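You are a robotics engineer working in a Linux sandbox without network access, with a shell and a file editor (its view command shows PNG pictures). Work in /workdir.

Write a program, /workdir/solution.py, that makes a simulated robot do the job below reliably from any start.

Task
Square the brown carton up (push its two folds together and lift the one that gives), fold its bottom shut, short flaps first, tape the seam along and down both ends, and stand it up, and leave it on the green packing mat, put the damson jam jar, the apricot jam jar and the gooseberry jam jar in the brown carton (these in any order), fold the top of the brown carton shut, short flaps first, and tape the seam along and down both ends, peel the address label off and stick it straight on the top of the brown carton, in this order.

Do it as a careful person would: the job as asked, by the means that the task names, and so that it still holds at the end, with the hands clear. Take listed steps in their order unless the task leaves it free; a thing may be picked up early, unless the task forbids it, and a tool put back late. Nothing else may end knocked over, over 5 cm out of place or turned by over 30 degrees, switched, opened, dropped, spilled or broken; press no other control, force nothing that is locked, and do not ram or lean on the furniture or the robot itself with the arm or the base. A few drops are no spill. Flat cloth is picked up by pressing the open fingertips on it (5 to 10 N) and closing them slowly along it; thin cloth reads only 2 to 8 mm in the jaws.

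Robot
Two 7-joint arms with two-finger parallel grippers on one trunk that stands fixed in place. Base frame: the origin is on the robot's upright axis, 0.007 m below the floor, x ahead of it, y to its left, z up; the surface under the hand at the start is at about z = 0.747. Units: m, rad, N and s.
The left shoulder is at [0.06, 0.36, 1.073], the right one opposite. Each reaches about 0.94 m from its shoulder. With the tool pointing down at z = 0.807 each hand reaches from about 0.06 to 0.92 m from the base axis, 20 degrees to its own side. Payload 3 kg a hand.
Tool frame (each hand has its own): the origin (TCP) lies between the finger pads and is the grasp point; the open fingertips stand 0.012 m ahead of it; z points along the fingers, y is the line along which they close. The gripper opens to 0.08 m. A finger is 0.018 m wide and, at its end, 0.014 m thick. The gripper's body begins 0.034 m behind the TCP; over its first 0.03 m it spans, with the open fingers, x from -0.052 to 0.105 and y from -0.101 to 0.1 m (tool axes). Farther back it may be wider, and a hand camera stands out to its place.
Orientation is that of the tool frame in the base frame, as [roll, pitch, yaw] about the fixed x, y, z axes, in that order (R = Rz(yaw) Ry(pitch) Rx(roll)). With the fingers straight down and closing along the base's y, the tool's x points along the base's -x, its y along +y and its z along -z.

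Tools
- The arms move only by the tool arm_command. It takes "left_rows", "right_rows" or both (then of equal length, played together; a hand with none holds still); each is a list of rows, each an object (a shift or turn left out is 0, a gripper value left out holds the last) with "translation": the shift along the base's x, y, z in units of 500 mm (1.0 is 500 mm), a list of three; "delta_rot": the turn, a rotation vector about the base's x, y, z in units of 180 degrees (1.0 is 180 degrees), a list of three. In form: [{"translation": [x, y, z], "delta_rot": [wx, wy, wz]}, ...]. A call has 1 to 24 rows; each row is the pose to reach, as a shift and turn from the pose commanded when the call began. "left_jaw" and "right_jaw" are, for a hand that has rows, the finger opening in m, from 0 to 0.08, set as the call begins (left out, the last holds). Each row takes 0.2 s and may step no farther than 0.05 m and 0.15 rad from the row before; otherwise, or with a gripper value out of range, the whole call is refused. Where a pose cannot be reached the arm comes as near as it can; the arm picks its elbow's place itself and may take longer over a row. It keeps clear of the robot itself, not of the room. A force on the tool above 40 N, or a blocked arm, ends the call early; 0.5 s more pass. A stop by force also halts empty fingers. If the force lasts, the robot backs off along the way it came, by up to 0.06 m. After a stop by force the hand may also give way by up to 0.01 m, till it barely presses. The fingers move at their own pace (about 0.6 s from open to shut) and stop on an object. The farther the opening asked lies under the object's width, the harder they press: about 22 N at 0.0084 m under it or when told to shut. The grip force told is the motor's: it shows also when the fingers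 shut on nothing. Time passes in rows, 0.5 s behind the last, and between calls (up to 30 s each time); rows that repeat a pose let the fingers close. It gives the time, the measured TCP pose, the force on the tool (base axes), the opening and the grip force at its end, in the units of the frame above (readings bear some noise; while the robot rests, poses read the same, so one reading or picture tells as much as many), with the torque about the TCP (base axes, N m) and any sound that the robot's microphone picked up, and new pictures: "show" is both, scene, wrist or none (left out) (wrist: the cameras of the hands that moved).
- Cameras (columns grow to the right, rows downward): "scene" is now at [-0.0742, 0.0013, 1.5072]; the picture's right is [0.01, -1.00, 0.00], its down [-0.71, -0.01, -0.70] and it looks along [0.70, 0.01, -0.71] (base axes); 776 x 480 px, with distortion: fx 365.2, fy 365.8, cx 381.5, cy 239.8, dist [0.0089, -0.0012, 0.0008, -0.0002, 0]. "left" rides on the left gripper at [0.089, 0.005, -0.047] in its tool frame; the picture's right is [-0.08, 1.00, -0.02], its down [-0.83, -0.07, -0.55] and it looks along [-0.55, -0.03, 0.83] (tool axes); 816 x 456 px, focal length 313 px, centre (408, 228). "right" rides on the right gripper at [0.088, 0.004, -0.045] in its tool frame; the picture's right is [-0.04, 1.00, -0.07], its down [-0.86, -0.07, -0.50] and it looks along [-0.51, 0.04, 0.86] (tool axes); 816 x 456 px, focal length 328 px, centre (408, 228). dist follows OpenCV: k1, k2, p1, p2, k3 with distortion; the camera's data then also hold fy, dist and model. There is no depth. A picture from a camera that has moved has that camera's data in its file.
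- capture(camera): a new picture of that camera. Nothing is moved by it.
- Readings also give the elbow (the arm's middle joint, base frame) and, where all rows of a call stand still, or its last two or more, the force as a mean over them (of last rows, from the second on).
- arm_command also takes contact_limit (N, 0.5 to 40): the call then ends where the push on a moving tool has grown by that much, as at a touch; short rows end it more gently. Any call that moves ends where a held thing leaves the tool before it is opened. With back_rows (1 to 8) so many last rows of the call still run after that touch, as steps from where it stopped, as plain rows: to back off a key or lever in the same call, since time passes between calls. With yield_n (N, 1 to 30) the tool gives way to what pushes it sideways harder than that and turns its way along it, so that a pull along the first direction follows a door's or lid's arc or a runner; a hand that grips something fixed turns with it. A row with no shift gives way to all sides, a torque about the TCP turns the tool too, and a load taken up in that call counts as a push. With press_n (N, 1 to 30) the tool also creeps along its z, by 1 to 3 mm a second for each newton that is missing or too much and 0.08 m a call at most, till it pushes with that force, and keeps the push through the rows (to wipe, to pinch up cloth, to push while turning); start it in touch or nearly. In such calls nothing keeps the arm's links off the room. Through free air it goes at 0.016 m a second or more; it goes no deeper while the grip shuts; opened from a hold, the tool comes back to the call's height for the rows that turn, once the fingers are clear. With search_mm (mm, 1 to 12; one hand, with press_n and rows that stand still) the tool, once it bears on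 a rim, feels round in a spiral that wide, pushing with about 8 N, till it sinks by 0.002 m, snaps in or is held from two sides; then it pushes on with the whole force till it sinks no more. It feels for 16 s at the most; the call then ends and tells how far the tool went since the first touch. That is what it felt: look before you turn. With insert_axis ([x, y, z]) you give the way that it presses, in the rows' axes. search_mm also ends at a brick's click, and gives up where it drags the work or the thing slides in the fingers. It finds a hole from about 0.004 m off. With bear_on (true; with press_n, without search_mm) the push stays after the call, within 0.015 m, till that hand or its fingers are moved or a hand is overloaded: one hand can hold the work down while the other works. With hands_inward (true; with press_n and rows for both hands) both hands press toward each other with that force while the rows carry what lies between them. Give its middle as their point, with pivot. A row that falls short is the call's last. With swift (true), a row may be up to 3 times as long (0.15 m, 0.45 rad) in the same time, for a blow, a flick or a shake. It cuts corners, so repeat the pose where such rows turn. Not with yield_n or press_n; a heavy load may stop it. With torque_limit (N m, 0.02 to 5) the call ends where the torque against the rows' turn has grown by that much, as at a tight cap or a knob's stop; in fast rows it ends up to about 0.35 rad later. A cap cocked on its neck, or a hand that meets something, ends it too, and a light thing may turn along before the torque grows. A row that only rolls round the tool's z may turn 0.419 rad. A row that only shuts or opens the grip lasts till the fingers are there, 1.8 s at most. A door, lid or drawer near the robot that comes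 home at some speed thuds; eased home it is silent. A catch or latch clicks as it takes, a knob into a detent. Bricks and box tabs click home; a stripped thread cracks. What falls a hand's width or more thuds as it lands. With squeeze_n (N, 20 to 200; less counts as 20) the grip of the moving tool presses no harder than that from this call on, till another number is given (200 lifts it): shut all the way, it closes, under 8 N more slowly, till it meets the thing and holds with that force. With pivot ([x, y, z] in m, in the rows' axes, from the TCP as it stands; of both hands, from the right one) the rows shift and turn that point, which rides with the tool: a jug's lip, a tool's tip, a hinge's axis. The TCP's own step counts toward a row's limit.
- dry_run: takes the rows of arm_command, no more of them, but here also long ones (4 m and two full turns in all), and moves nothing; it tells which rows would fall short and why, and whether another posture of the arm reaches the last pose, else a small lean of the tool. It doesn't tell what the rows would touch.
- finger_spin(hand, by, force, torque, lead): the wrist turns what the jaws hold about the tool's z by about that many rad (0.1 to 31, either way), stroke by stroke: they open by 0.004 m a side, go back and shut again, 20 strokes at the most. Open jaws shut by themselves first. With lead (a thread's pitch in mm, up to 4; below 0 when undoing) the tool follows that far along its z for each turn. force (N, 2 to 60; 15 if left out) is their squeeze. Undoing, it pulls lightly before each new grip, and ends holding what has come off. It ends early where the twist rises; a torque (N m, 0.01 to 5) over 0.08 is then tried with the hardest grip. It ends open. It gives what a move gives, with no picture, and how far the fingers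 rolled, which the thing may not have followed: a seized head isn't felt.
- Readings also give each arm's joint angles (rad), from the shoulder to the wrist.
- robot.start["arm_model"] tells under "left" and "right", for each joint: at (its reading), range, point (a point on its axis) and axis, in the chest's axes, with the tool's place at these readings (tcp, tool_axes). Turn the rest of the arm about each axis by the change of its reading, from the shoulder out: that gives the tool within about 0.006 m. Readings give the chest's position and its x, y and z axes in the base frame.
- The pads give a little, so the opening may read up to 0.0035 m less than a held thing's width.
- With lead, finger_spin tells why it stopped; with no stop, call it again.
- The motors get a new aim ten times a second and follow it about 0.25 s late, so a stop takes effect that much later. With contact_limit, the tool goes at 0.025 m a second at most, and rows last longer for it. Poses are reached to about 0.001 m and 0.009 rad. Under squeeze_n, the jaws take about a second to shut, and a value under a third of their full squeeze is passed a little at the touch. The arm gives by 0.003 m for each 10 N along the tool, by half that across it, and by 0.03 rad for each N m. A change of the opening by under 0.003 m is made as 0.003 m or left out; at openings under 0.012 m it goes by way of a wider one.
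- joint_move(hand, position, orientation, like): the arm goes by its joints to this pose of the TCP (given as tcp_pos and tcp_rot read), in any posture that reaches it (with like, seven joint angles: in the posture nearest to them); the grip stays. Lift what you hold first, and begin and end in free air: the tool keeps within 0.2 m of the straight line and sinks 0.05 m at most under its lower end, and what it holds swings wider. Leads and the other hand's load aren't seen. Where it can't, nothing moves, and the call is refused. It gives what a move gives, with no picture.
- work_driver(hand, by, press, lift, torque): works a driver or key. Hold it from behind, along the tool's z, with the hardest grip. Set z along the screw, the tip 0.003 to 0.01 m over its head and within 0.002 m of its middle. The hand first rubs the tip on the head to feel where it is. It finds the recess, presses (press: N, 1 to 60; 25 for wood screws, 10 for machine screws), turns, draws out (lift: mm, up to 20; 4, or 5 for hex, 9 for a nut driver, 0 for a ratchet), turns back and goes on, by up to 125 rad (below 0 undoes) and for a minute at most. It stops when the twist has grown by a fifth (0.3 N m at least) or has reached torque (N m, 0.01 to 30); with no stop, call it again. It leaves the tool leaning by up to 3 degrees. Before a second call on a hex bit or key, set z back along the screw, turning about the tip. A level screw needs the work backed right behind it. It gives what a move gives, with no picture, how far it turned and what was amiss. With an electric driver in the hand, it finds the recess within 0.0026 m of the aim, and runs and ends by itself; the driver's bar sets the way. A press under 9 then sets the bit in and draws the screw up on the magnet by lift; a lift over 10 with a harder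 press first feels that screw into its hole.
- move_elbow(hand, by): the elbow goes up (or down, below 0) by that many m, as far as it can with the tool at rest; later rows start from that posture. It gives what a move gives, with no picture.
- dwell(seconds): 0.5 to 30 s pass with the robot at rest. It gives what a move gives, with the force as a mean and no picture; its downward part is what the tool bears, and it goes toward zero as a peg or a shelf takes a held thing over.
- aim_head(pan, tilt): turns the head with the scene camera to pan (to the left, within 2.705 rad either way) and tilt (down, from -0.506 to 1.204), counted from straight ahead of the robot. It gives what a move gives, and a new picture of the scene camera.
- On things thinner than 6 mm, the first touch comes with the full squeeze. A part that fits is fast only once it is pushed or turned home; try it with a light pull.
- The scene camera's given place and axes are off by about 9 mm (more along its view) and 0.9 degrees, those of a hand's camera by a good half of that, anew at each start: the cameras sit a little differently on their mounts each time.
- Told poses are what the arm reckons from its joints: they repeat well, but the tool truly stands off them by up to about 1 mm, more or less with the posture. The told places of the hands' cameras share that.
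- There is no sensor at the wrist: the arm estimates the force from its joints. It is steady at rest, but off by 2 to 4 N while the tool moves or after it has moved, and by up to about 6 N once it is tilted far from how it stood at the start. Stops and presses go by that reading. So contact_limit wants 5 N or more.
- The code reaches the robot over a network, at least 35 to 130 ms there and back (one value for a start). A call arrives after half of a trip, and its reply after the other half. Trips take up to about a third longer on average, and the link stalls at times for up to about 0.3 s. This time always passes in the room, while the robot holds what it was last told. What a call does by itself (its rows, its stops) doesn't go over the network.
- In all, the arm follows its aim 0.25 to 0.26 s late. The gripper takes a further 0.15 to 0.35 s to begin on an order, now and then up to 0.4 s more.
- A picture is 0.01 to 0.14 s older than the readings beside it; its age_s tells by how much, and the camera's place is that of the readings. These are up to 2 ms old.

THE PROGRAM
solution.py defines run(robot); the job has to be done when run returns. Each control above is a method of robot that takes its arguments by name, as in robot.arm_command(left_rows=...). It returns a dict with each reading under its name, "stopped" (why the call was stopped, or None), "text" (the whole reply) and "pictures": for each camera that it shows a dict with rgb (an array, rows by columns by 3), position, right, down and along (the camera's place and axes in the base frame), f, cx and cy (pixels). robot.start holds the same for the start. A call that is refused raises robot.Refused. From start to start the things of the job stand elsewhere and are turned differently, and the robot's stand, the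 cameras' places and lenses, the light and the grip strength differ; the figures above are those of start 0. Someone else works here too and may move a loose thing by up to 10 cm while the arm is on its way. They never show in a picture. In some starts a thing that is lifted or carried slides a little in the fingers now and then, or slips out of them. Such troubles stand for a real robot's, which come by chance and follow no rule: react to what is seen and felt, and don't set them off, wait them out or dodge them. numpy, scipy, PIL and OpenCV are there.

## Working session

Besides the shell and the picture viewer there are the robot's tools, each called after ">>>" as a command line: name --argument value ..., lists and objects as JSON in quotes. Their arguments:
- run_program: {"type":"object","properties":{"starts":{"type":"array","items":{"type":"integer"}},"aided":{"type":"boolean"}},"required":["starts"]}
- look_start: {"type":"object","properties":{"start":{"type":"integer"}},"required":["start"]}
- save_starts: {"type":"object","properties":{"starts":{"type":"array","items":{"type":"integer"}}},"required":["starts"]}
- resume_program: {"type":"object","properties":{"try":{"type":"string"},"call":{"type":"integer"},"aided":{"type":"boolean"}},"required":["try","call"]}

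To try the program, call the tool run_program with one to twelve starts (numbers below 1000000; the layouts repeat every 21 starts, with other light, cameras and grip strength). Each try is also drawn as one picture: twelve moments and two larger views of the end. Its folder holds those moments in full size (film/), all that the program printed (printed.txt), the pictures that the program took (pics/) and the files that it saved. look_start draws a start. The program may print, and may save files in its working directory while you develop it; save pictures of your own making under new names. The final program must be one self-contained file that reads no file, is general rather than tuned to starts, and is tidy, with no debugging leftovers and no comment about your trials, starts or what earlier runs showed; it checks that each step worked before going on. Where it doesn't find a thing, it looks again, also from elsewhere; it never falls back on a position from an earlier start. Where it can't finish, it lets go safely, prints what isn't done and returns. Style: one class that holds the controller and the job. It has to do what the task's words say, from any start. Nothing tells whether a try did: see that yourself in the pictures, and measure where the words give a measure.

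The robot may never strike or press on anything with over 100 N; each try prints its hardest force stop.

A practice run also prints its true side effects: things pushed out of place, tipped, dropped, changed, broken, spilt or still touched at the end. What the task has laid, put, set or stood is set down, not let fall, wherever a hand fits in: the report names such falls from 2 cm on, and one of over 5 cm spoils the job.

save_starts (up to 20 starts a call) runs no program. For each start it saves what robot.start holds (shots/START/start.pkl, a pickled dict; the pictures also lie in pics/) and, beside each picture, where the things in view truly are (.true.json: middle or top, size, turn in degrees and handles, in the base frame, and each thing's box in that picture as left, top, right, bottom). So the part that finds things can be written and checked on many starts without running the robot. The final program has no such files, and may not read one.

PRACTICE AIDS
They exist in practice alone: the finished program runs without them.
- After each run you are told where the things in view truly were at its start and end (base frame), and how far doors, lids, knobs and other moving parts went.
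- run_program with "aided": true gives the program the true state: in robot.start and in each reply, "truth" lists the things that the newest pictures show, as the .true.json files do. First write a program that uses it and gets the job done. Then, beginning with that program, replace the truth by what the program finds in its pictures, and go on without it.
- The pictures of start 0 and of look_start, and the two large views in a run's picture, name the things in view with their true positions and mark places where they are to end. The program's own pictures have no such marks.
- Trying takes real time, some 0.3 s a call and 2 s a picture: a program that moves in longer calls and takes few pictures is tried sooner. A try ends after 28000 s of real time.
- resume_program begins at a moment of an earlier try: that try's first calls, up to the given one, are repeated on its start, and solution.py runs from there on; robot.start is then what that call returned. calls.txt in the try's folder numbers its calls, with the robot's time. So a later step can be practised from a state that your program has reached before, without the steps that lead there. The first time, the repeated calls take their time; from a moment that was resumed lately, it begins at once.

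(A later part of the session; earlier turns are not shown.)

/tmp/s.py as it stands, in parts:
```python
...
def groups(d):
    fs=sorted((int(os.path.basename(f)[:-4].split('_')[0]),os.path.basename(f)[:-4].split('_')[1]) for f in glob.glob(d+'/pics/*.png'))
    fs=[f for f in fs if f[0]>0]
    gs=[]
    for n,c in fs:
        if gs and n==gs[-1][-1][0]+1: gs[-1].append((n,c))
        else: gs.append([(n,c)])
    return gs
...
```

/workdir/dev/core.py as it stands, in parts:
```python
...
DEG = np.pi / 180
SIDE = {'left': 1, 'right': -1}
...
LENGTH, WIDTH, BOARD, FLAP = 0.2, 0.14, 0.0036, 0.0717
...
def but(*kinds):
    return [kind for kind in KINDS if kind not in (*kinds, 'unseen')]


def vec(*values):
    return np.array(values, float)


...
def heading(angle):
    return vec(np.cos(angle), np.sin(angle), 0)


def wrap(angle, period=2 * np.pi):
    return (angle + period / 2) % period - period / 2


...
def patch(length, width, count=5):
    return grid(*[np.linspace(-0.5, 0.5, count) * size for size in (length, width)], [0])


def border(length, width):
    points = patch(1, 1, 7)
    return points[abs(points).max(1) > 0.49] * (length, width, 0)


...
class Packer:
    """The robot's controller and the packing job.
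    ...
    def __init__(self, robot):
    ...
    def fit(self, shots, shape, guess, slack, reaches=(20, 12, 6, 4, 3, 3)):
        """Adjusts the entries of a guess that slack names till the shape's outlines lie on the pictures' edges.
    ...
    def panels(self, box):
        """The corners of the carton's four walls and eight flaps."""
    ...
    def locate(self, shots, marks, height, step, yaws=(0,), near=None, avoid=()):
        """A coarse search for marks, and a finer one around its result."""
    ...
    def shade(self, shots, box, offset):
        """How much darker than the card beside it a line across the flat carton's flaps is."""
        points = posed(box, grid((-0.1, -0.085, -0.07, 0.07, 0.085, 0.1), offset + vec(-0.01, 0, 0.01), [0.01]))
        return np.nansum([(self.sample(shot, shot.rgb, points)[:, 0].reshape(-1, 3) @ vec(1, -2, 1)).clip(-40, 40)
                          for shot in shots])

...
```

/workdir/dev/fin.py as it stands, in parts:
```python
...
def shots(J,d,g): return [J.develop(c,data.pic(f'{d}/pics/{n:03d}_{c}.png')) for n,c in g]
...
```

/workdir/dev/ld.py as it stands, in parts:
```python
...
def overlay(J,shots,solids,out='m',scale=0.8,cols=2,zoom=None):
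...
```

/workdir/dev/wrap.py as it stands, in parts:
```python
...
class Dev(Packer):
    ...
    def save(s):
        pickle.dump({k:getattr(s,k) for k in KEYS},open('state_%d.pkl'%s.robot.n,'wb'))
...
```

```bash
cd /workdir; cat src/a_head.py; cat src/c_see.py; cat dev/fin.py
```

```text
"""Erects a flat carton, packs three jam jars into it, tapes it shut and labels it."""
from contextlib import suppress
from functools import partial
from types import SimpleNamespace

import cv2
import numpy as np
from scipy.spatial.transform import Rotation

X, Y, Z = np.eye(3)
DEG = np.pi / 180
SIDE = {'left': 1, 'right': -1}
SHOULDER = np.array([0.06, -0.36, 1.073])  # the right one; the left arm is its mirror image
JOINT_LOW = np.array([-2.86, -1.728, -2.86, 0.105, -2.86, -0.576, -3.648])
JOINT_HIGH = np.array([2.86, 1.728, 2.86, 3.037, 2.86, 3.124, 2.077])

# Colours as (log red/green, log green/blue), and the RGB weights that set a colour off from its surroundings.
HUES = {'card': (0.21, 0.32), 'mat': (-0.47, 0.22), 'table': (-0.19, -0.14), 'white': (0.02, 0.04),
        'red': (0.8, 0.05), 'orange': (0.5, 0.6), 'purple': (0.28, -0.42), 'lime': (-0.45, 0.56)}
KINDS = list(HUES) + ['black', 'unseen']
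TINTS = {'card': (1, -0.6, -0.4), 'mat': (0, 1, -1), 'white': (0.2, 0.2, 0.6),
         'orange': (1, 0, -1), 'purple': (0.6, -1, 0.4), 'lime': (0, 1, -1)}
LIDS = {'purple': 'damson', 'orange': 'apricot', 'lime': 'gooseberry'}

# The carton's inner measures, and how far its flaps' creases lie from its middle.
LENGTH, WIDTH, BOARD, FLAP = 0.2, 0.14, 0.0036, 0.0717
LONG_RIM, SHORT_RIM, LID = 0.048, 0.0443, 0.05
END, FLANK = (LENGTH + BOARD) / 2, (WIDTH + BOARD) / 2
BOTTOM, TOP, LONG, SHORT = 0, 1, slice(0, 4, 2), slice(1, 4, 2)
# For each stance: the carton's axes (lengthwise, across, toward its top) and the height of its 'place'.
STANCES = {'lying': (np.array([Y, Z, X]).T, 0), 'inverted': (np.array([X, -Y, -Z]).T, 0.119),
           'on end': (np.array([-Z, -Y, -X]).T, 0.1036), 'on its side': (np.array([-Y, Z, -X]).T, 0.0736),
           'upright': (np.eye(3), LID)}

MAT, LABEL = (0.3, 0.38, 0), (0.088, 0.059, 0)
TABLE = (-0.22, 0.4), (-0.68, 0.68)  # how far it reaches from the mat's middle
JAR, JAR_GRIP, FEEDER = 0.063, 0.057, 0.075  # heights
LEG = 0.013, 0.03, 0.046  # how far down the carton's ends the tape is pressed on
# The tape gun's axes: from its handle to its roller, to the roll's side, off its side plate; origin under the roll.
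ROLLER, HANDLE = np.array([0.1064, -0.061, 0.029]), np.array([-0.0706, -0.027, 0.029])


def but(*kinds):
    return [kind for kind in KINDS if kind not in (*kinds, 'unseen')]


def vec(*values):
    return np.array(values, float)


def unit(v):
    return v / np.linalg.norm(v)


def turn(axis, angle):
    return Rotation.from_rotvec(unit(axis) * angle).as_matrix()


def heading(angle):
    return vec(np.cos(angle), np.sin(angle), 0)


def wrap(angle, period=2 * np.pi):
    return (angle + period / 2) % period - period / 2


def grid(xs, ys, zs):
    return np.array([(x, y, z) for x in xs for y in ys for z in zs], float)


def patch(length, width, count=5):
    return grid(*[np.linspace(-0.5, 0.5, count) * size for size in (length, width)], [0])


def border(length, width):
    points = patch(1, 1, 7)
    return points[abs(points).max(1) > 0.49] * (length, width, 0)


def ring(radius, heights, count=20):
    return np.array([radius * heading(2 * np.pi * i / count) + z * Z for i in range(count) for z in heights])


def posed(thing, points):
    """Points of a thing's own frame in the base frame."""
    return thing['place'] + np.asarray(points) @ turn(Z, thing['yaw']).T


def clearance(points, thing, *areas):
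    """How far points lie outside rectangles (x range, y range) of a thing's frame, seen from above."""
    local = ((points - thing['place']) @ turn(Z, thing['yaw']))[:, None, :2]
    outside = np.maximum(np.array(areas)[..., 0] - local, local - np.array(areas)[..., 1])
    return (np.linalg.norm(np.maximum(outside, 0), axis=2) + np.minimum(outside.max(2), 0)).min(1)


def pick(image, pixels):
    where = np.float32(pixels).reshape(len(pixels), -1, 2)
    values = cv2.remap(image, where, None, cv2.INTER_LINEAR, borderValue=(np.nan,) * 3)
    return values.reshape(pixels.shape[:-1] + image.shape[2:])


def frame(fingers, camera):
    """Tool axes from the way that the fingers point and the side on which the camera sits."""
    across = unit(np.cross(fingers, camera))
    return np.column_stack([np.cross(across, unit(fingers)), across, unit(fingers)])


def leaning(out, tilt, camera=None):
    """Tool axes with the fingers down and the wrist leaning toward out by tilt degrees."""
    return frame(-Z * np.cos(tilt * DEG) - out * np.sin(tilt * DEG), out if camera is None else camera)


def tip(point, axes, x=0.0, y=0.0):
    """The tool pose that puts a point of the fingertips' plane on the given point."""
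    return point - axes @ vec(x, y, 0.012), axes


def moved(pose, shift):
    return pose[0] + shift, pose[1]


class Packer:
    """The robot's controller and the packing job.

    A move that does not go as planned raises InterruptedError, and its step is tried again.
    A step that cannot be done raises RuntimeError.
    """

    def __init__(self, robot):
        self.robot = robot
        self.reply = robot.start
        self.aim = {hand: self.pose(hand) for hand in SIDE}
        self.trim = {camera: np.zeros(6) for camera in ('scene', *SIDE)}
        self.cast = {camera: np.zeros(2) for camera in self.trim}
        self.table = 0.74
        self.felt = {}
        self.jars, self.spots, self.parked = {}, {}, set()
        self.box = self.mat = self.gun = self.gun_home = self.label = None
        self.overview = self.bay = self.bench = self.shots = None

    # ------------------------------------------------------------------ seeing

    def look(self, *cameras):
        self.wait(0.5)
        return [self.develop(name, self.robot.capture(camera=name)['pictures'][name]) for name in cameras]

    def develop(self, camera, picture):
        axes = np.column_stack([picture[name] for name in ('right', 'down', 'along')])
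        shot = SimpleNamespace(camera=camera, rgb=cv2.GaussianBlur(np.asarray(picture['rgb'], np.float32), (0, 0), 0.8),
                               place=vec(*picture['position']), axes=Rotation.from_matrix(axes).as_matrix(),
                               focal=vec(picture['f'], picture.get('fy', picture['f'])), dist=picture.get('dist'),
                               centre=vec(picture['cx'], picture['cy']) - 0.5)
        self.sort_colours(shot)
        return shot

    def sort_colours(self, shot):
        """Notes the hue and the kind of colour of each pixel."""
        shot.hue = -np.diff(np.log(shot.rgb + 4)) - np.float32(self.cast[shot.camera])
        shot.kind = np.int8(np.argmin([((shot.hue - np.float32(hue)) ** 2).sum(-1) for hue in HUES.values()], axis=0))
        light = shot.rgb.max(-1) / np.median(shot.rgb.max(-1))
        for name, least in (('white', 0.8), ('table', 0.55)):
            shot.kind[(shot.kind == KINDS.index(name)) & (light < least)] = KINDS.index('black')
        shot.kind[(shot.kind == KINDS.index('orange')) & (shot.rgb[..., 0] < 90)] = KINDS.index('card')
        shot.kind[[0, -1]] = shot.kind[:, [0, -1]] = KINDS.index('unseen')

    def balance(self, shots):
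        """Learns each camera's colour cast from the flat carton."""
        points = self.panels(self.box).mean(1)
        for camera in self.cast:
            hues = [self.sample(shot, shot.hue, points) for shot in shots if shot.camera == camera]
            self.cast[camera] += np.nan_to_num(np.nanmedian(hues, (0, 1)) - HUES['card'])
        for shot in shots:
            self.sort_colours(shot)

    def project(self, shot, points, trim=None):
        """Where points of the base frame lie in a picture. The trim corrects the camera's told mounting."""
        trim = self.trim[shot.camera] if trim is None else trim
        local = (points - shot.place - shot.axes @ trim[:3]) @ (shot.axes @ cv2.Rodrigues(trim[3:])[0])
        flat = np.clip(local[..., :2] / np.maximum(local[..., 2:], 1e-3), -8, 8)
        if shot.dist is not None:
            k1, k2, p1, p2, k3 = shot.dist
            r2 = np.minimum((flat ** 2).sum(-1, keepdims=True), 3)
            skew = vec(p2, p1)
            flat = flat * (1 + r2 * (k1 + r2 * (k2 + r2 * k3)) + 2 * (flat @ skew)[..., None]) + r2 * skew
        return flat * shot.focal + shot.centre

    def sample(self, shot, image, points):
        """What an image of this shot holds at points of the base frame; nan outside of it."""
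        return pick(image, self.project(shot, points))

    @staticmethod
    def shows(shot, pixels, kinds):
        """Whether these pixels have one of these kinds of colour."""
        rows, columns = shot.kind.shape
        u, v = np.moveaxis((pixels + 0.5).astype(int), -1, 0)
        return np.array([name in kinds for name in KINDS])[shot.kind[v.clip(0, rows - 1), u.clip(0, columns - 1)]]

    def share(self, shots, points, kinds):
        """The share of the points that the pictures show in these kinds of colour."""
        hits, seen = 0, 0.1
        for shot in shots:
            pixels = self.project(shot, points)
            hits = hits + self.shows(shot, pixels, kinds).mean(-1)
            seen = seen + self.shows(shot, pixels, but()).mean(-1)
        return hits / np.maximum(seen, len(shots) / 3)

    def agreement(self, shots, marks, places, yaw=0.0):
        """How well all marks (points, kinds of colour) agree with the pictures at each of the places."""
        return np.prod([self.share(shots, places[:, None] + points @ turn(Z, yaw).T, kinds)
                        for points, kinds in marks], axis=0)

    def search(self, shots, marks, places, yaws):
        scores = np.array([self.agreement(shots, marks, places, yaw) for yaw in yaws])
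        i, j = np.unravel_index(scores.argmax(), scores.shape)
        return {'place': places[j].copy(), 'yaw': yaws[i], 'score': scores[i, j]}

    def edges(self, shot, solids, kinds, reach, trim=None):
        """Pairs points on the joint outline of convex solids with colour edges up to reach pixels away."""
        pixels = self.project(shot, np.vstack(solids), trim)
        covered = np.zeros(shot.kind.shape, np.uint8)
        samples, first = [], 0
        for solid in solids:
            hull = first + cv2.convexHull(np.float32(pixels[first:first + len(solid)]), returnPoints=False).ravel()
            first += len(solid)
            cv2.fillConvexPoly(covered, np.int32(pixels[hull] * 16), 1, shift=4)
            for a, b in zip(hull, np.roll(hull, -1)):
                count = min(int(np.linalg.norm(pixels[b] - pixels[a]) / 5 + 0.7), 80)
                samples += [(a, b, (k + 0.5) / count) for k in range(count)]
        a, b, share = np.reshape(samples, (-1, 3)).T
        a, b = a.astype(int), b.astype(int)
        blend = np.eye(first)[a] * (1 - share[:, None]) + np.eye(first)[b] * share[:, None]
        spots = self.project(shot, blend @ np.vstack(solids), trim)
        normals = (pixels[b] - pixels[a]) @ np.array([[0, -1], [1, 0]])
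        normals /= np.linalg.norm(normals, axis=1, keepdims=True)
        beyond = spots + 2.5 * normals
        keep = ~self.shows(shot, beyond, ['unseen'])
        keep[keep] = covered[tuple((beyond[keep] + 0.5).astype(int).T[::-1])] == 0
        blend, spots, normals = blend[keep], spots[keep], normals[keep]
        if not keep.any():
            return blend, spots, normals, 0
        reach = round(reach * max(1, 0.3 / np.linalg.norm(np.vstack(solids).mean(0) - shot.place)))
        steps = np.arange(-reach - 1.5, reach + 1.6, 0.5)
        lines = np.float32(spots[:, None] + steps[:, None] * normals[:, None])
        profile = cv2.remap(shot.rgb, lines[..., 0], lines[..., 1], cv2.INTER_CUBIC)
        fall = profile[:, :-4] - profile[:, 4:]
        fall = fall @ vec(*TINTS[kinds[0]]) if kinds else abs(fall).max(2)
        lines, across = lines[:, 3:-3], 3 * normals[:, None]
        before, here, after = fall[:, :-2], fall[:, 1:-1], fall[:, 2:]
        crest = (here > before) & (here >= after) & (here > 4)
        if kinds:
            crest &= self.shows(shot, lines - across, kinds) & ~self.shows(shot, lines + across, [*kinds, 'unseen'])
        found = np.flatnonzero(crest.any(1))
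        best = found, (here * crest / (1 + (steps[3:-3] / reach) ** 2))[found].argmax(1)
        shift = 0.25 * (after - before)[best] / (2 * here - before - after)[best]
        return blend[found], lines[best] + shift[:, None] * normals[found], normals[found], len(spots)

    def fit(self, shots, shape, guess, slack, reaches=(20, 12, 6, 4, 3, 3)):
        """Adjusts the entries of a guess that slack names till the shape's outlines lie on the pictures' edges.

        The shape maps such a state to (solids, kinds of colour) pairs. The result's 'match' is the share of the
        outline that lies on an edge.
        """
        spread = np.concatenate([np.ravel(value) for value in slack.values()])
        ends = np.cumsum([np.size(value) for value in slack.values()])
        free = np.eye(len(spread))[spread > 0]

        def state(x):
            changes = np.split(x @ free * spread, ends[:-1])
            return {**guess, **{name: guess[name] + change.reshape(np.shape(guess[name]))
                                for name, change in zip(slack, changes)}}

        def misses(x):
            now = state(x)
            corners = [np.vstack(solids) for solids, _ in shape(now)]
            return np.concatenate([((self.project(shot, blend @ corners[part], now.get(shot.camera)) - spots)
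                                    * normals).sum(1) for shot, part, blend, spots, normals, _ in pairs])

        x = np.zeros(len(free))
        for reach in reaches:
            at = state(x)
            pairs = [(shot, part, *self.edges(shot, solids, kinds, reach, at.get(shot.camera)))
                     for part, (solids, kinds) in enumerate(shape(at)) for shot in shots]
            miss = misses(x)
            slope = np.column_stack([(misses(x + 1e-3 * e) - miss) / 1e-3 for e in np.eye(len(x))])
            step = np.zeros(len(x))
            for scale in np.geomspace(reach, reach / 6, 6):
                weight = 1 / (1 + ((miss + slope @ step) / scale) ** 2) / 4
                step = -np.linalg.solve(slope.T * weight @ slope + np.eye(len(x)), slope.T * weight @ miss + x)
            x = x + step
        return {**state(x), 'match': (abs(misses(x)) < 1.2).sum() / max(sum(pair[-1] for pair in pairs), 1)}

    def settle(self, shots, shape, guess):
        """Fits a thing that can only have shifted and turned on what it stands on."""
        return self.fit(shots, shape, guess, dict(place=vec(0.01, 0.01, 0), yaw=0.1), (10, 6, 4, 3, 3))

    def panels(self, box):
        """The corners of the carton's four walls and eight flaps."""
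        slant = vec(-np.cos(box['angle']), np.sin(box['angle']), 0)
        solids = []
        for wall, (along, span, other, rim) in enumerate([(X, LENGTH, -WIDTH * slant, LONG_RIM),
                                                          (slant, WIDTH, LENGTH * X, SHORT_RIM),
                                                          (-X, LENGTH, WIDTH * slant, LONG_RIM),
                                                          (-slant, WIDTH, -LENGTH * X, SHORT_RIM)]):
            out = np.cross(along, Z)
            middle = (other + BOARD * out) / 2
            slab = grid((-0.5, 0.5), (-0.5, 0.5), (0, 1))
            solids.append(middle - rim * Z + slab @ np.array([(span + 0.0024) * along, BOARD * out, 2 * rim * Z]))
            for end, fold in zip((-Z, Z), box['flaps'][:, wall]):
                cos, sin = np.cos(fold), np.sin(fold)
                solids.append(middle + rim * end + slab @ np.array(
                    [(span - 0.005) * along, BOARD * (cos * out + sin * end), FLAP * (cos * end - sin * out)]))
        solids = np.array(solids)
        if box['stance'] == 'lying':
            solids += WIDTH / 2 * slant + BOARD * Y
        return posed(box, solids @ STANCES[box['stance']][0].T)

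    def carton_shape(self, box):
        return [(self.panels(box), ('card', 'orange'))]

    def gun_shape(self, gun):
        web = np.array([(x, y, z) for x, y in ((0.047, 0.028), (0.115, -0.054)) for z in (0.005, 0.053)])
        solids = ring(0.0537, (0.0055, 0.054), 28), grid((-0.188, -0.06), (-0.037, -0.017), (0.0146, 0.0437)), web
        return [([posed(gun, solid) for solid in solids], ('orange', 'red', 'card'))]

    def sheet_shape(self, size, kind):
        return lambda sheet: [([posed(sheet, grid((-0.5, 0.5), (-0.5, 0.5), [0]) * size)], (kind,))]

    def table_top(self, step, height=0.0, near=None, span=0.13):
        """Places over the table: all that are within reach, or those around a given one."""
        if near is None:
            return grid(np.arange(0.45, 1.0, step), np.arange(-0.85, 0.65, step), [self.table + height])
        offsets = np.arange(-span, span + step / 2, step)
        return grid(near[0] + offsets, near[1] + offsets, [self.table + height])

    def locate(self, shots, marks, height, step, yaws=(0,), near=None, avoid=()):
        """A coarse search for marks, and a finer one around its result."""
        places = self.table_top(step, height, near)
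        if self.mat:
            places = places[clearance(places, self.mat, TABLE) < 0]
        for thing in avoid:
            places = places[np.linalg.norm(places - thing['place'], axis=1) > 0.05]
        found = self.search(shots, marks, places, yaws)
        yaws = found['yaw'] + np.ptp(yaws) / len(yaws) * np.linspace(-0.8, 0.8, min(len(yaws), 5))
        return self.search(shots, marks, self.table_top(step / 3, height, found['place'], step), yaws)

    def calibrate(self, doubt):
        """Corrects the cameras' mountings till all survey pictures agree on the flat carton's outline."""
        shots, box = self.overview
        mounting = vec(0.003, 0.003, 0.009, 0.006, 0.006, 0.006)
        guess = {**box, **self.trim, 'place': vec(*box['place'][:2], self.table)}
        slack = dict(place=vec(0.02, 0.02, doubt), yaw=0.1, scene=2 * mounting, left=mounting, right=mounting)
        box = self.fit(shots, self.carton_shape, guess, slack, (24, 16, 10, 6, 4, 3, 3))
        trim = {camera: box.pop(camera) for camera in self.trim}
        if box['match'] < 0.45:
            return None
        self.overview, self.trim, self.table = (shots, box), trim, box['place'][2]
        return box

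    def find_flat_carton(self, shots):
        marks = [(patch(0.21, 0.31), ['card']), (border(0.27, 0.375), but('card'))]
        found = self.locate(shots[:5], marks, 0.005, 0.03, np.arange(-90, 90, 12) * DEG)
        for yaw in (found['yaw'], wrap(found['yaw'] + np.pi)):
            self.overview = shots, dict(place=found['place'] + WIDTH / 2 * heading(yaw + np.pi / 2), yaw=yaw,
                                        angle=2 * DEG, flaps=np.zeros((2, 4)), stance='lying')
            box = self.calibrate(0.01)
            if box is None:
                return None
            # The slot between the upper layer's flaps tells the carton's bottom from its top.
            if self.shade(shots, box, -0.04) > self.shade(shots, box, -0.1):
                return box
        return None

    def shade(self, shots, box, offset):
        """How much darker than the card beside it a line across the flat carton's flaps is."""
        points = posed(box, grid((-0.1, -0.085, -0.07, 0.07, 0.085, 0.1), offset + vec(-0.01, 0, 0.01), [0.01]))
        return np.nansum([(self.sample(shot, shot.rgb, points)[:, 0].reshape(-1, 3) @ vec(1, -2, 1)).clip(-40, 40)
                          for shot in shots])

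    def card_map(self, shot):
        """How much each fourth pixel speaks for the carton; brown counts in full only in front of the table."""
        kind = shot.kind[::4, ::4]
        v, u = np.indices(kind.shape).reshape(2, -1)
        rays = np.column_stack([(4 * np.column_stack([u, v]) - shot.centre) / shot.focal, 1 + 0 * u]) @ shot.axes.T
        ground = shot.place + rays * (self.table - shot.place[2]) / np.minimum(rays[:, 2:], -0.01)
        on_table = clearance(ground, self.mat, ((-0.2, 0.15), (-0.35, 0.35))).reshape(kind.shape) < 0
        worth = vec(*[{'card': 1, 'orange': 1, 'mat': -2, 'table': -2}.get(name, -0.2) for name in KINDS])[kind]
        return np.minimum(worth, 0.1 + on_table) * (4 * np.linalg.norm(self.mat['place'] - shot.place) / shot.focal[0]) ** 2

    def cover(self, shots, maps, box):
        solids, total = self.panels(box), 0
        for shot, worth in zip(shots, maps):
            mask = np.zeros(worth.shape, np.uint8)
            for corners in self.project(shot, solids):
                cv2.fillConvexPoly(mask, cv2.convexHull(np.int32(corners * 4)), 1, shift=4)
            total += worth[mask > 0].sum()
        return 3000 * total

    def rims(self, shots, end, box):
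        """How well the pictures bear out the visible rims of the flaps at one end of the carton."""
        corners = self.panels(box).reshape(12, 2, 2, 2, 3).mean(2)
        origins = corners[:, 0, 0]
        sides = corners[:, (1, 0), (0, 1)] - origins[:, None]
        normals = np.cross(sides[:, 0], sides[:, 1])[:, None]
        to_panel = np.linalg.inv(np.hstack([sides, normals / np.linalg.norm(normals, axis=2, keepdims=True)]))
        stretches = np.linspace([(0, 0.3), (1, 0.3), (0.05, 1), (0.35, 1), (0.65, 1)],
                                [(0, 0.95), (1, 0.95), (0.35, 1), (0.65, 1), (0.95, 1)], 8, axis=1).reshape(-1, 2)
        points = (origins[:, None] + stretches @ sides)[1 + end::3].reshape(-1, 3)
        faces = (origins[:, None] + grid((0.15, 0.5, 0.85), (0.5, 0.8), [0])[:, :2] @ sides)[1 + end::3]
        local, total = (points - origins[:, None]) @ to_panel, 0
        for shot in shots:
            eye = (shot.place - origins[:, None]) @ to_panel
            crossing = local + (eye - local) * (local[..., 2:] / (local - eye + 1e-9)[..., 2:])
            hidden = ((local[..., 2] * np.sign(eye[..., 2]) < -0.003) & (abs(crossing[..., :2] - 0.5) < 0.52).all(2)).any(0)
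            pixels = self.project(shot, points).reshape(-1, 8, 2)
            across = (pixels[:, -1] - pixels[:, 0]) @ np.array([[0, -1], [1, 0]])
            length = np.linalg.norm(across, axis=1) + 1e-9
            width = np.linspace(-1, 1, 7) * max(2, 0.004 * shot.focal[0] / np.linalg.norm(box['place'] - shot.place))
            strips = pixels[:, :, None] + width[:, None] * (across / length[:, None])[:, None, None]
            contrast = np.ptp(np.log(pick(shot.rgb, strips).mean(1) + 20), axis=1).max(1)
            weight = (1 - hidden.reshape(-1, 8).mean(1)) * np.minimum(length / 20, np.tile((0.3, 0.3, 1, 1, 1), 4))
            total += np.nansum(weight * (np.tanh(contrast / 0.25) - 0.5))
            total -= 0.4 * self.shows(shot, self.project(shot, faces), but('card', 'orange')).sum()
        return total

    @staticmethod
    def tune(box, dials, merit):
        """Tries the notches of each dial (entry, notch, count to either side) in turn, and keeps the best."""
        for name, notch, count in dials:
            trials = {k: {**box, name: box[name] + k * notch} for k in range(-count, count + 1)}
            sound = [k for k, trial in trials.items() if 0 < trial['angle'] < 2.2 and abs(trial['flaps']).max() < 1.9]
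            box = trials[max([0, *sound], key=lambda k: merit(trials[k]) - min(0.1 * abs(k), 0.5))]
        return box

    def find_carton(self, shots, box, loose=None):
        """Finds the carton from a guess: by the area that it covers, then by its edges.

        Loose names what else may be far from the guess: the 'angle' between its walls, or the flaps of BOTTOM or TOP.
        """
        cover = partial(self.cover, shots, [self.card_map(shot) for shot in shots])
        dials = [('place', 0.02 * X), ('place', 0.02 * Y), ('yaw', 0.12)] + [('angle', 0.3)] * (loose == 'angle')
        box = self.tune(box, [(name, size * notch, 5) for size in (1, 1, 0.4, 0.2) for name, notch in dials], cover)
        slack = dict(place=vec(0.01, 0.01, 0), yaw=0.1, angle=min(0.1, box['angle'] / 4), flaps=np.full((2, 4), 0.02))
        if loose in (BOTTOM, TOP):
            box = self.fit(shots, self.carton_shape, box, slack, (12, 8, 5))
            dials = [('flaps', 0.07 * one, 50) for one in np.eye(8).reshape(2, 4, 2, 4)[loose]]
            box = self.tune(box, 2 * dials, partial(self.rims, shots, loose))
        box = self.fit(shots, self.carton_shape, box, slack, (12, 8, 5, 4, 3, 3))
        return {**box, 'score': cover(box) * box['match']}

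    def find_mat(self, shots):
        marks = [(border(0.27, 0.35), ['mat']), (border(0.27, 0.35), ['mat', 'card']),
                 (border(0.33, 0.41), but('mat'))]
        found = self.locate(shots[:5], marks, 0, 0.024, np.arange(-40, 41, 8) * DEG)
        mat = self.fit(shots, self.sheet_shape(MAT, 'mat'), found, dict(place=vec(0.01, 0.01, 0), yaw=0.1), (12, 6, 3))
        return mat if mat['match'] > 0.15 else None

    def find_gun(self, shots, near=None):
        handle = grid(np.linspace(-0.175, -0.075, 5), (-0.033, -0.021), [0.04])
        marks = [(ring(0.02, [0.054], 4), ['red']), (ring(0.045, [0.05], 6), ['orange']), (handle, ['red']),
                 (grid((-0.17, -0.12), (-0.08, 0.03), [0.02]), but('red'))]
        found = self.locate(shots[:5], marks, 0, 0.021, np.arange(-180, 180, 10) * DEG, near)
        guesses = [{**found, 'yaw': found['yaw'] + skew} for skew in (0, -0.12, 0.12)] + [self.gun]
        gun = max((self.settle(shots, self.gun_shape, guess) for guess in guesses if guess),
                  key=lambda fitted: fitted['match'] * self.share(shots, posed(fitted, handle), ['red']) ** 2)
        gun = self.settle(shots, self.gun_shape, gun)
        return gun if gun['match'] > 0.3 else None

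    def lid_colours(self, kind):
        """In glare the green lid looks like the mat, which does no harm once the jar has been taken away from it."""
        return [kind, 'mat'] if kind == 'lime' and kind in self.parked else [kind]

    def find_jar(self, shots, kind, near=None):
        """The middle of the top of the lid of this colour. Glare may whiten the top, but not the lid's side."""
        def lid(colours, jar):
            return [([jar['place'] + ring(0.0215, (0, -jar['skirt']))], colours)]

        def refine(place):
            slack = dict(place=vec(0.01, 0.01, 0.002), skirt=0.01)
            guess = {'place': vec(*place[:2], self.table + JAR), 'skirt': 0.016}
            rough = self.fit(shots, partial(lid, kinds), guess, slack, (8, 5, 3, 2))
            jar = self.fit(shots, partial(lid, []), rough, slack, (8, 5, 3, 2))
            agreement = self.agreement(shots, marks, jar['place'][None])[0]
            return {**jar, 'score': agreement * rough['match'] * jar['match'] ** 2}

        kinds = self.lid_colours(kind)
        marks = [(ring(0.0195, [-0.005, -0.013], 12), kinds), (ring(0.014, [0], 6), but('table', 'black')),
                 (ring(0.038, [0], 12), but(*kinds, 'red'))]
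        likely = []
        for _ in range(4):
            likely.append(refine(self.locate(shots, marks, JAR, 0.009, near=near, avoid=likely)['place']))
        jar = max(likely if near is None else [*likely, refine(near)], key=lambda jar: jar['score'])
        is_expected = near is not None and np.linalg.norm(jar['place'] - near) < 0.012
        return jar if jar['score'] > (0.015 if is_expected else 0.035) else None

    def find_label(self, shots, near=None):
        rim = grid((-0.01, 0.03, 0.06, 0.09), (-0.045, 0.045), [0])
        marks = [(patch(0.07, 0.044, 3), ['white']), (np.vstack([rim, 0.06 * X, 0.09 * X]), ['black']),
                 (border(0.2, 0.2) + 0.04 * X, but('black'))]
        slack, likely = dict(place=vec(0.01, 0.01, 0.001), yaw=0.1), []
        for _ in range(3):
            found = self.locate(shots, marks, FEEDER, 0.021, np.arange(-90, 91, 15) * DEG, near, likely)
            likely.append(self.fit(shots, self.sheet_shape(LABEL, 'white'), found, slack, (10, 6, 4, 3, 3)))
        if self.label:
            last_seen = {**self.label, 'place': vec(*self.label['place'][:2], self.table + FEEDER)}
            likely.append(self.fit(shots, self.sheet_shape(LABEL, 'white'), last_seen, slack, (10, 6, 4, 3, 3)))
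        label = max(likely, key=lambda fitted: fitted['match'])
        return label if label['match'] > 0.45 else None
"""Offline state for final-build runs (no logs): J,gs=job(dir); shots(J,dir,group)"""
from ld import *
from seq076 import groups
def tag(g): return ''.join(c[0] for n,c in g).replace('slr','A')
def shots(J,d,g): return [J.develop(c,data.pic(f'{d}/pics/{n:03d}_{c}.png')) for n,c in g]
def job(d):
    gs=groups(d); J=Packer.__new__(Packer); p='/workdir/dev/sur/fin_'+os.path.basename(d)+'.pkl'
    if os.path.exists(p): J.__dict__.update(pickle.load(open(p,'rb'))); return J,gs
    z={h+k:[0,0,0] for h in SIDE for k in('_tcp_pos','_tcp_rot')}
    J.__init__(SimpleNamespace(start=z)); S=shots(J,d,sum(gs,[])[:9]); J.tour=lambda aside=0:S
    J.survey(); del J.tour; J.overview=None; pickle.dump(J.__dict__,open(p,'wb')); return J,gs
RUNS=sorted(glob.glob('/workdir/runs/076_*')+glob.glob('/workdir/runs/086_*'))
```

```bash
cd /workdir; grep -n "def survey" -A48 src/d_job.py; grep -n "def tour" -A22 src/*.py; cat dev/ld.py; cat dev/seq076.py
```

```text
109:    def survey(self):
110-        """Finds everything, and chooses where to square the carton (bay), work on it (bench) and keep the jars."""
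111-        self.box = self.seek('carton', self.find_flat_carton)
112-        shots = self.overview[0]
113-        self.balance(shots)
114-        self.mat = self.seek('mat', self.find_mat, shots)
115-        self.gun = self.seek('tape gun', self.find_gun, shots)
116-        self.label = self.seek('label', self.find_label, shots)
117-        for kind, name in LIDS.items():
118-            self.jars[kind] = self.seek(name + ' jar', partial(self.find_jar, kind=kind), shots)
119-        self.plan(shots)
120-
121-    def plan(self, shots):
122-        feeder = posed(self.label, np.vstack([border(0.12, 0.12) + 0.04 * X, border(*LABEL[:2])]))
123-        roll = np.vstack(self.gun_shape(self.gun)[0][0][::2])
124-        handle = posed(self.gun, grid(np.linspace(-0.188, -0.06, 6), (-0.037, -0.017), [0]))
125-        hands, cameras = ((-0.118, 0.118), (-0.28, 0.16)), ((-0.035, 0.035), (-0.37, 0.23))
126-        x, y, _ = self.mat['place']
127-
128-        def merit(bay):
129-            room = min(clearance(np.vstack([feeder, roll]), bay, hands, cameras).min(),
130-                       clearance(handle, bay, hands).min(), 0.02)
131-            return (room + 0.1 * min(clearance(handle, bay, cameras).min(), 0.01) - 0.03 * abs(bay['yaw'])
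132-                    - abs(bay['place'] - 0.67 * X) @ (0.06, 0.03, 0))
133-
134-        places = grid(np.arange(max(0.6, x - 0.13), x + 0.01, 0.01), y + np.arange(-0.1, 0.13, 0.01), [self.table])
135-        self.bay = max(({'place': place, 'yaw': yaw} for place in places for yaw in np.arange(-12, 13, 4) * DEG), key=merit)
136-        easiest = vec(0.66, min(-0.06, 0.66 - x, feeder[:, 1].min() - 0.215), self.table)
137-        on_mat = np.clip((easiest - self.mat['place']) @ turn(Z, self.mat['yaw']), (-0.028, -0.09, 0), (0.028, 0.09, 0))
138-        place = posed(self.mat, on_mat)
139-        lack = np.hypot(*(place - SHOULDER)[:2]) - 0.68
140-        self.bench = {'place': place, 'yaw': np.clip(min(self.mat['yaw'] / 2, -2.2 * lack), -0.14, 0)}
141-
142-        spots = posed(self.mat, grid(np.arange(-0.15, 0.1, 0.01), np.arange(-0.615, -0.35, 0.01), [0]))
143-        bare = self.share(shots, (spots[:, None] + ring(0.05, [0], 8))[:, :, None], ['table']).min(1)
144-        room = np.min([clearance(spots, self.gun, ((-0.19, 0.125), (-0.075, 0.055)), ((-0.135, -0.04), (-0.13, 0.075))),
145-                       clearance(spots, self.bay, hands, cameras), 0.8 - np.hypot(*(spots - SHOULDER).T[:2]),
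146-                       *[np.hypot(*(spots - jar['place']).T[:2]) - 0.03 for jar in self.jars.values()]], axis=0)
147-        for kind in LIDS:
148-            self.spots[kind] = spots[np.argmax(np.minimum(room, 0.05) + 0.1 * np.minimum(bare, 0.25)
149-                                               - spots @ (0.01, 0.02, 0))]
150-            room[np.linalg.norm(spots - self.spots[kind], axis=1) < 0.078] = -1
151-
152-    def lift_jar(self, kind):
153-        """Takes a jar by its lid with the right hand; returns the tool's axes."""
154-        def finger_room(jar, out):
155-            gaps = [np.linalg.norm(jar['place'] + offset * np.cross(out, Z) - other['place'])
156-                    for name, other in self.jars.items() if name != kind for offset in (-0.04, 0.04)]
157-            return min([0.037, *gaps])
src/d_job.py:4:    def tour(self, aside=0.0):
src/d_job.py-5-        """Pictures of the whole table, with the hands' cameras turned every way."""
src/d_job.py-6-        def pose(hand, x, y, z, bearing, tilt):
src/d_job.py-7-            return vec(x - aside, SIDE[hand] * (y + aside), z + aside), leaning(heading(SIDE[hand] * bearing * DEG), tilt)
src/d_job.py-8-
src/d_job.py-9-        for hand in SIDE:
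src/d_job.py-10-            self.swing(hand, pose(hand, 0.5, 0.42, 1.1, 180, 10))
src/d_job.py-11-        shots = self.look('scene', *SIDE)
src/d_job.py-12-        for view in ((0.56, 0.19, 1.03, 165, 0), (0.68, 0.24, 1.03, 30, -15), (0.64, 0.24, 1.08, 90, 15)):
src/d_job.py-13-            self.move_both(pose, view, jaw=0.08)
src/d_job.py-14-            shots += self.look(*SIDE)
src/d_job.py-15-        return shots
src/d_job.py-16-
src/d_job.py-17-    def seek(self, name, find, shots=None):
src/d_job.py-18-        """Finds a thing in the given pictures, or else in new ones from elsewhere."""
src/d_job.py-19-        found = find(shots) if shots else None
src/d_job.py-20-        for aside in (0.0, 0.04, 0.08):
src/d_job.py-21-            found = found or find(self.tour(aside))
src/d_job.py-22-        if not found:
src/d_job.py-23-            raise RuntimeError(f'the {name} is not to be found')
src/d_job.py-24-        return found
src/d_job.py-25-
src/d_job.py-26-    def home_in(self, hand, name, find, thing, hover):
"""from ld import *: R=Run('049_start8'); R.looks = [(n, who, files, truth)], R.job(n) = Packer with the state before call n, R.shots(look), R.true(look,box)"""
import sys,os,glob,pickle,time,numpy as np,cv2
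sys.path.insert(0,'/workdir/dev')
import data
from hist import hist
exec(''.join(open(f).read() for f in sorted(glob.glob('/workdir/src/*.py'))))
_w=open('/workdir/dev/wrap.py').read(); exec(_w[_w.index('def _pivots'):_w.index('class Tap')])
np.set_printoptions(precision=3,suppress=True,linewidth=200)
class Run:
    def __init__(s,r):
        s.d=r if r.startswith('/') else '/workdir/runs/'+r; s.name=os.path.basename(s.d); s.H=hist(s.d); s.looks=[]
        fs=iter(sorted([f for f in glob.glob(s.d+'/pics/*.png') if '/000_' not in f],key=lambda f:int(os.path.basename(f).split('_')[0]))[-sum(o['call']=='capture' for o in s.H):]); new=True; last=None
        for o in s.H:
            if o['call']!='capture': new=True; last=o; continue
            if new: s.looks.append(SimpleNamespace(who=o['who'].split(':')[0].split('<')[-1],files=[],T={},reply=last)); new=False
            L=s.looks[-1]; L.n=o['n']; L.files.append(next(fs)); L.T.update({t['name']:t for t in o.get('truth') or []})
        s.states=sorted(int(f.split('_')[-1][:-4]) for f in glob.glob(s.d+'/state_*.pkl'))
    def look(s,n): return [L for L in s.looks if L.n>=n][0]
    def job(s,n):
        J=Packer.__new__(Packer); J.__dict__.update(pickle.load(open(s.d+'/state_%d.pkl'%max(k for k in s.states if k<=n),'rb')))
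        if not hasattr(J,'cast'):
            if not hasattr(s,'cast'):
                K=s.job(18) if n!=18 else J
                if n==18: K.cast={c:np.zeros(2) for c in K.trim}; K.balance(sum([s.shots(L,K) for L in s.looks[:4]],[])); s.cast=K.cast
            J.cast=s.cast
        return J
    def shots(s,L,J=None): J=J or s.job(max(L.n,18)); return [J.develop(f.split('_')[-1][:-4],data.pic(f)) for f in L.files]
    def true(s,L,J):
        T=L.T; th=np.pi/2; A=[];B=[]
        for n,f in(('left',lambda a:a),('right',lambda a:a),('back',lambda a:180-a)):
            if 'brown carton %s wall'%n in T: th=f(T['brown carton %s wall'%n]['now'])*DEG
        for k,(p,ax) in _pivots(th).items():
            t=T.get('brown carton '+k+' flap')
            if t:
                for e in(-0.05,0.05): A.append(p+e*ax); B.append(vec(*t['pivot'])+e*vec(*t['axis']))
        if len(A)<6: return None
        A=np.array(A);B=np.array(B); R=Rotation.align_vectors(B-B.mean(0),A-A.mean(0))[0].as_matrix(); o=B.mean(0)-R@A.mean(0)
        st=max(STANCES,key=lambda k:(R@STANCES[k][0].T)[2,2]+0.01*(k==J.box['stance']))
        c=o+R@(vec(0,-0.0736,0) if st=='lying' else vec(-0.07*np.cos(th),0.07*np.sin(th)-0.07,0))
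        fl=[[T.get('brown carton %s %s flap'%(w,e),{}).get('now',np.nan) for w in('front','left','back','right')] for e in('bottom','top')]
        return dict(stance=st,place=c,yaw=Rotation.from_matrix(R@STANCES[st][0].T).as_euler('xyz')[2],angle=th,flaps=np.array(fl)*DEG)
def overlay(J,shots,solids,out='m',scale=0.8,cols=2,zoom=None):
    ims=[]
    for sh in shots:
        im=cv2.resize(np.uint8(sh.rgb[...,::-1].clip(0,255)),None,fx=2,fy=2,interpolation=cv2.INTER_CUBIC)
        for S in solids:
            cv2.polylines(im,[cv2.convexHull(np.int32((J.project(sh,S)+.25)*2))],True,(255,0,255),1)
        if zoom is not None:
            c=J.project(sh,zoom[0])*2; im=cv2.getRectSubPix(im,(2*zoom[1],2*zoom[2]),tuple(map(float,c)))
        ims.append(cv2.resize(im,None,fx=scale/2,fy=scale/2,interpolation=cv2.INTER_AREA))
    return tile(ims,cols,out)
def tile(ims,cols,out='m'):
    if out is None: return ims
    h=max(i.shape[0] for i in ims); w=max(i.shape[1] for i in ims); M=np.zeros(((len(ims)+cols-1)//cols*h,cols*w,3),np.uint8)
    for k,i in enumerate(ims): M[k//cols*h:k//cols*h+i.shape[0],k%cols*w:k%cols*w+i.shape[1]]=i
    cv2.imwrite('/workdir/pics/%s.png'%out,M)
Packer.parked=set()
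import glob,os,re,sys
def groups(d):
    fs=sorted((int(os.path.basename(f)[:-4].split('_')[0]),os.path.basename(f)[:-4].split('_')[1]) for f in glob.glob(d+'/pics/*.png'))
    fs=[f for f in fs if f[0]>0]
    gs=[]
    for n,c in fs:
        if gs and n==gs[-1][-1][0]+1: gs[-1].append((n,c))
        else: gs.append([(n,c)])
    return gs
if __name__=='__main__':
    for d in sorted(glob.glob('runs/076_start*')):
        gs=groups(d)
        print(d[-3:],len(gs),' '.join(f"{g[0][0]}{''.join(c[0] for n,c in g).replace('slr','A')}" for g in gs))
```

```bash
cd /workdir; python3 -c "
from PIL import Image
import glob
fs=['005_scene','006_left','007_right','010_left','011_right','015_left','016_right','020_left','021_right']
W=Image.new('RGB',(3*600,3*350))
for i,f in enumerate(fs):
    W.paste(Image.open(f'runs/089_start167/pics/{f}.png').convert('RGB').resize((600,350)),((i%3)*600,(i//3)*350))
W.save('dev/pics/m167.png')"
```

```text
(no output)
```

View /workdir/dev/pics/m167.png

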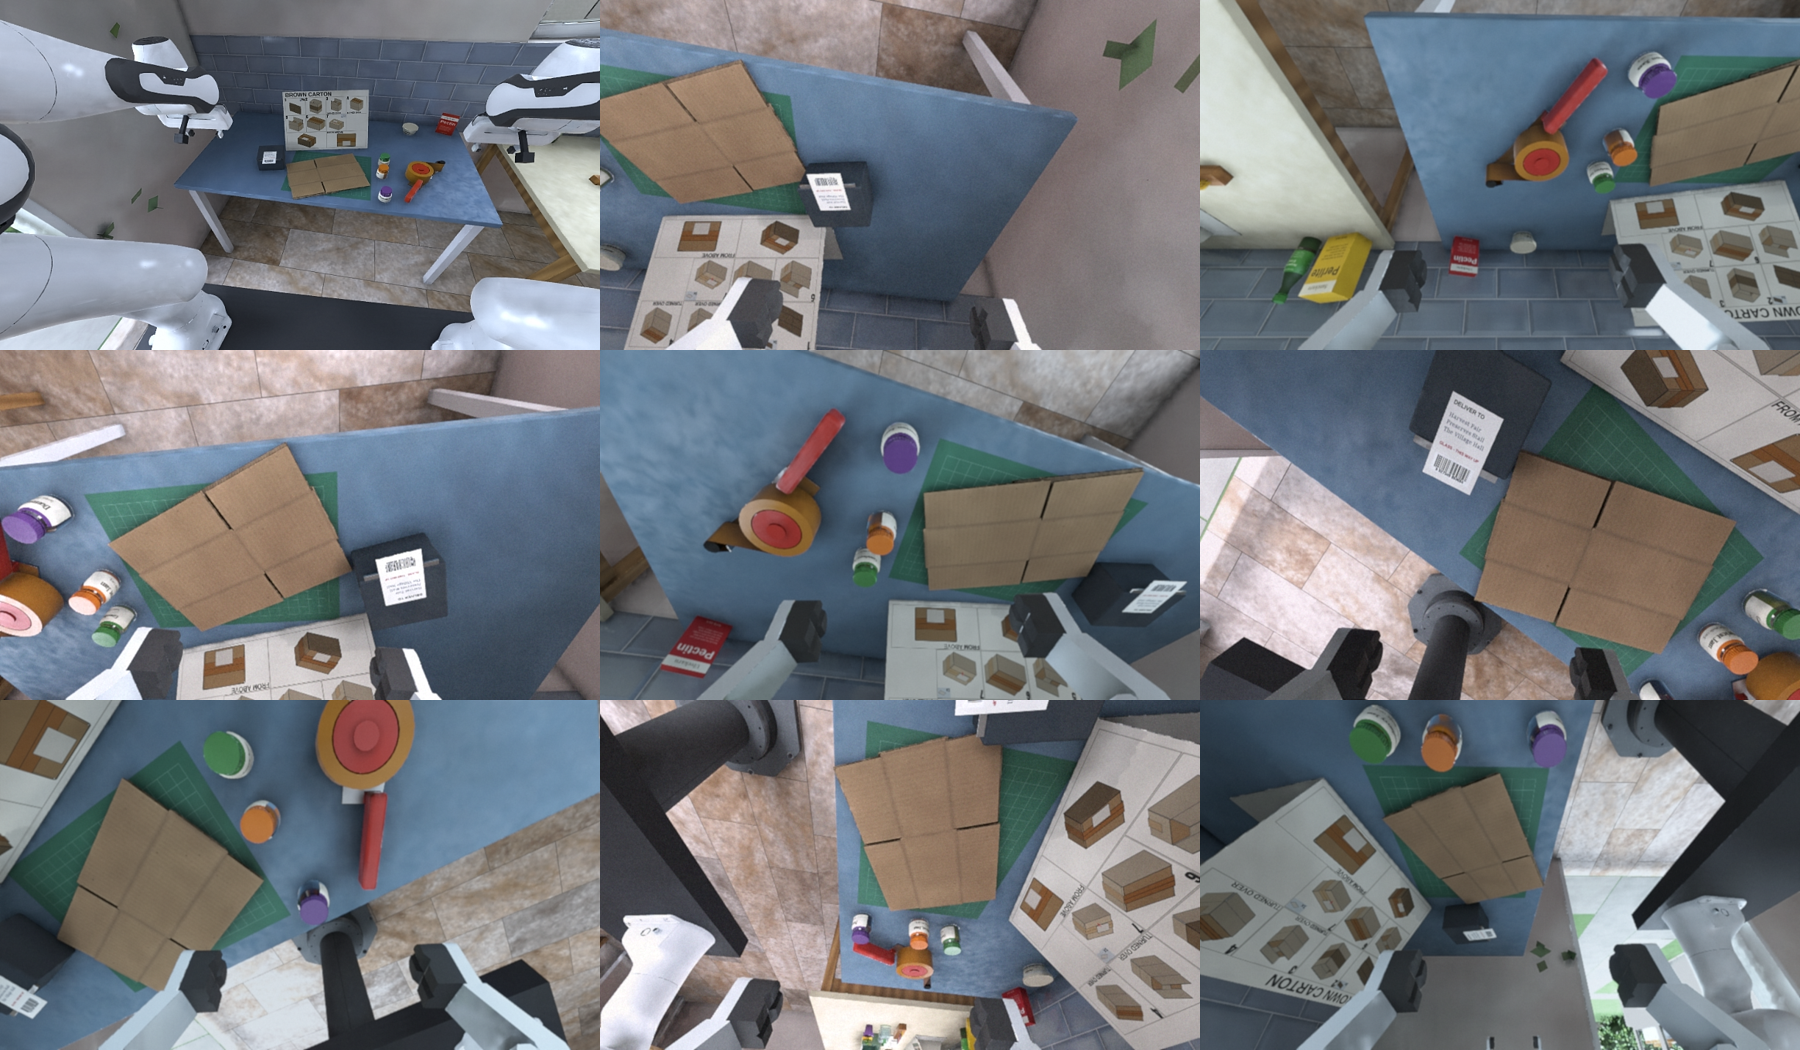

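```bash
cd /workdir/dev; export OMP_NUM_THREADS=1; cat > t_167.py <<'E'
from fin import *
d='/workdir/runs/089_start167'; gs=sum(groups(d),[])
for k in range(3):
    J=Packer.__new__(Packer); z={h+k:[0,0,0] for h in SIDE for k in('_tcp_pos','_tcp_rot')}
    J.__init__(SimpleNamespace(start=z)); S=shots(J,d,gs[9*k:9*k+9])
    marks = [(patch(0.21, 0.31), ['card']), (border(0.27, 0.375), but('card'))]
    found = J.locate(S[:5], marks, 0.005, 0.03, np.arange(-90, 90, 12) * DEG)
    print(k,found)
    for yaw in (found['yaw'], wrap(found['yaw'] + np.pi)):
        box=dict(place=found['place'] + WIDTH / 2 * heading(yaw + np.pi / 2), yaw=yaw,angle=2 * DEG, flaps=np.zeros((2, 4)), stance='lying')
        mounting = vec(0.003, 0.003, 0.009, 0.006, 0.006, 0.006)
        guess = {**box, **J.trim, 'place': vec(*box['place'][:2], J.table)}
        slack = dict(place=vec(0.02, 0.02, 0.01), yaw=0.1, scene=2 * mounting, left=mounting, right=mounting)
        b = J.fit(S, J.carton_shape, guess, slack, (24, 16, 10, 6, 4, 3, 3))
        print('  ',b['place'],b['yaw'],b['match'],[b[c] for c in J.trim])
        old=J.trim; J.trim={c:b[c] for c in old}
        print('   shade',J.shade(S,b,-0.04),J.shade(S,b,-0.1))
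        if k==0 and yaw==found['yaw']: overlay(J,S,J.panels(b),'m',0.7,3)
        J.trim=old
E
python3 t_167.py
```

```text
0 {'place': array([0.71 , 0.05 , 0.745]), 'yaw': np.float64(0.3923500158483253), 'score': np.float64(0.7171206927656505)}
   [0.686 0.125 0.744] 0.3281799108350539 0.447979797979798 [array([-0.001, -0.   ,  0.003,  0.004, -0.004,  0.006]), array([ 0.005, -0.003, -0.005, -0.002,  0.   , -0.002]), array([-0.001, -0.001,  0.001,  0.002, -0.002, -0.001])]
   shade 1325.123405456543 16.770713806152344
   [ 0.731 -0.006  0.744] -2.811701351454061 0.33813690169840455 [array([-0.001, -0.   ,  0.008,  0.001, -0.005,  0.005]), array([ 0.005, -0.003,  0.001,  0.006, -0.001, -0.001]), array([ 0.   , -0.001,  0.004,  0.003,  0.001, -0.001])]
   shade 16.847396850585938 1523.9178771972656
1 {'place': array([0.71 , 0.05 , 0.745]), 'yaw': np.float64(0.3141592653589793), 'score': np.float64(0.6630837388336117)}
   [0.686 0.124 0.745] 0.32728758965081073 0.4360620652755484 [array([-0.001, -0.   ,  0.003,  0.005, -0.004,  0.007]), array([ 0.005, -0.002, -0.005, -0.001,  0.001, -0.001]), array([-0.001, -0.001,  0.001,  0.002, -0.002, -0.001])]
   shade 1615.9029159545898 23.863800048828125
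   [ 0.73  -0.005  0.746] -2.8165116753099424 0.3118514472965593 [array([-0.001, -0.   ,  0.005,  0.002, -0.006,  0.005]), array([ 0.004, -0.003, -0.   ,  0.004,  0.   , -0.001]), array([ 0.   , -0.001,  0.003,  0.002,  0.001, -0.   ])]
   shade 20.7950439453125 1808.3113327026367
2 {'place': array([0.71 , 0.05 , 0.745]), 'yaw': np.float64(0.3923500158483253), 'score': np.float64(0.6526806526806526)}
   [0.686 0.124 0.746] 0.3271198337134994 0.43959160521837776 [array([-0.001, -0.   ,  0.003,  0.005, -0.004,  0.006]), array([ 0.004, -0.002, -0.005, -0.001,  0.001, -0.001]), array([-0.   , -0.001,  0.002,  0.002, -0.001, -0.001])]
   shade 1477.4601821899414 12.588912963867188
   [ 0.729 -0.004  0.749] -2.8077229058302793 0.32060185185185186 [array([-0.001, -0.   ,  0.004,  0.003, -0.007,  0.004]), array([ 0.004, -0.002, -0.002,  0.003,  0.   , -0.001]), array([ 0.   , -0.001,  0.002,  0.002,  0.001,  0.   ])]
   shade -21.21923065185547 1607.0228805541992
```

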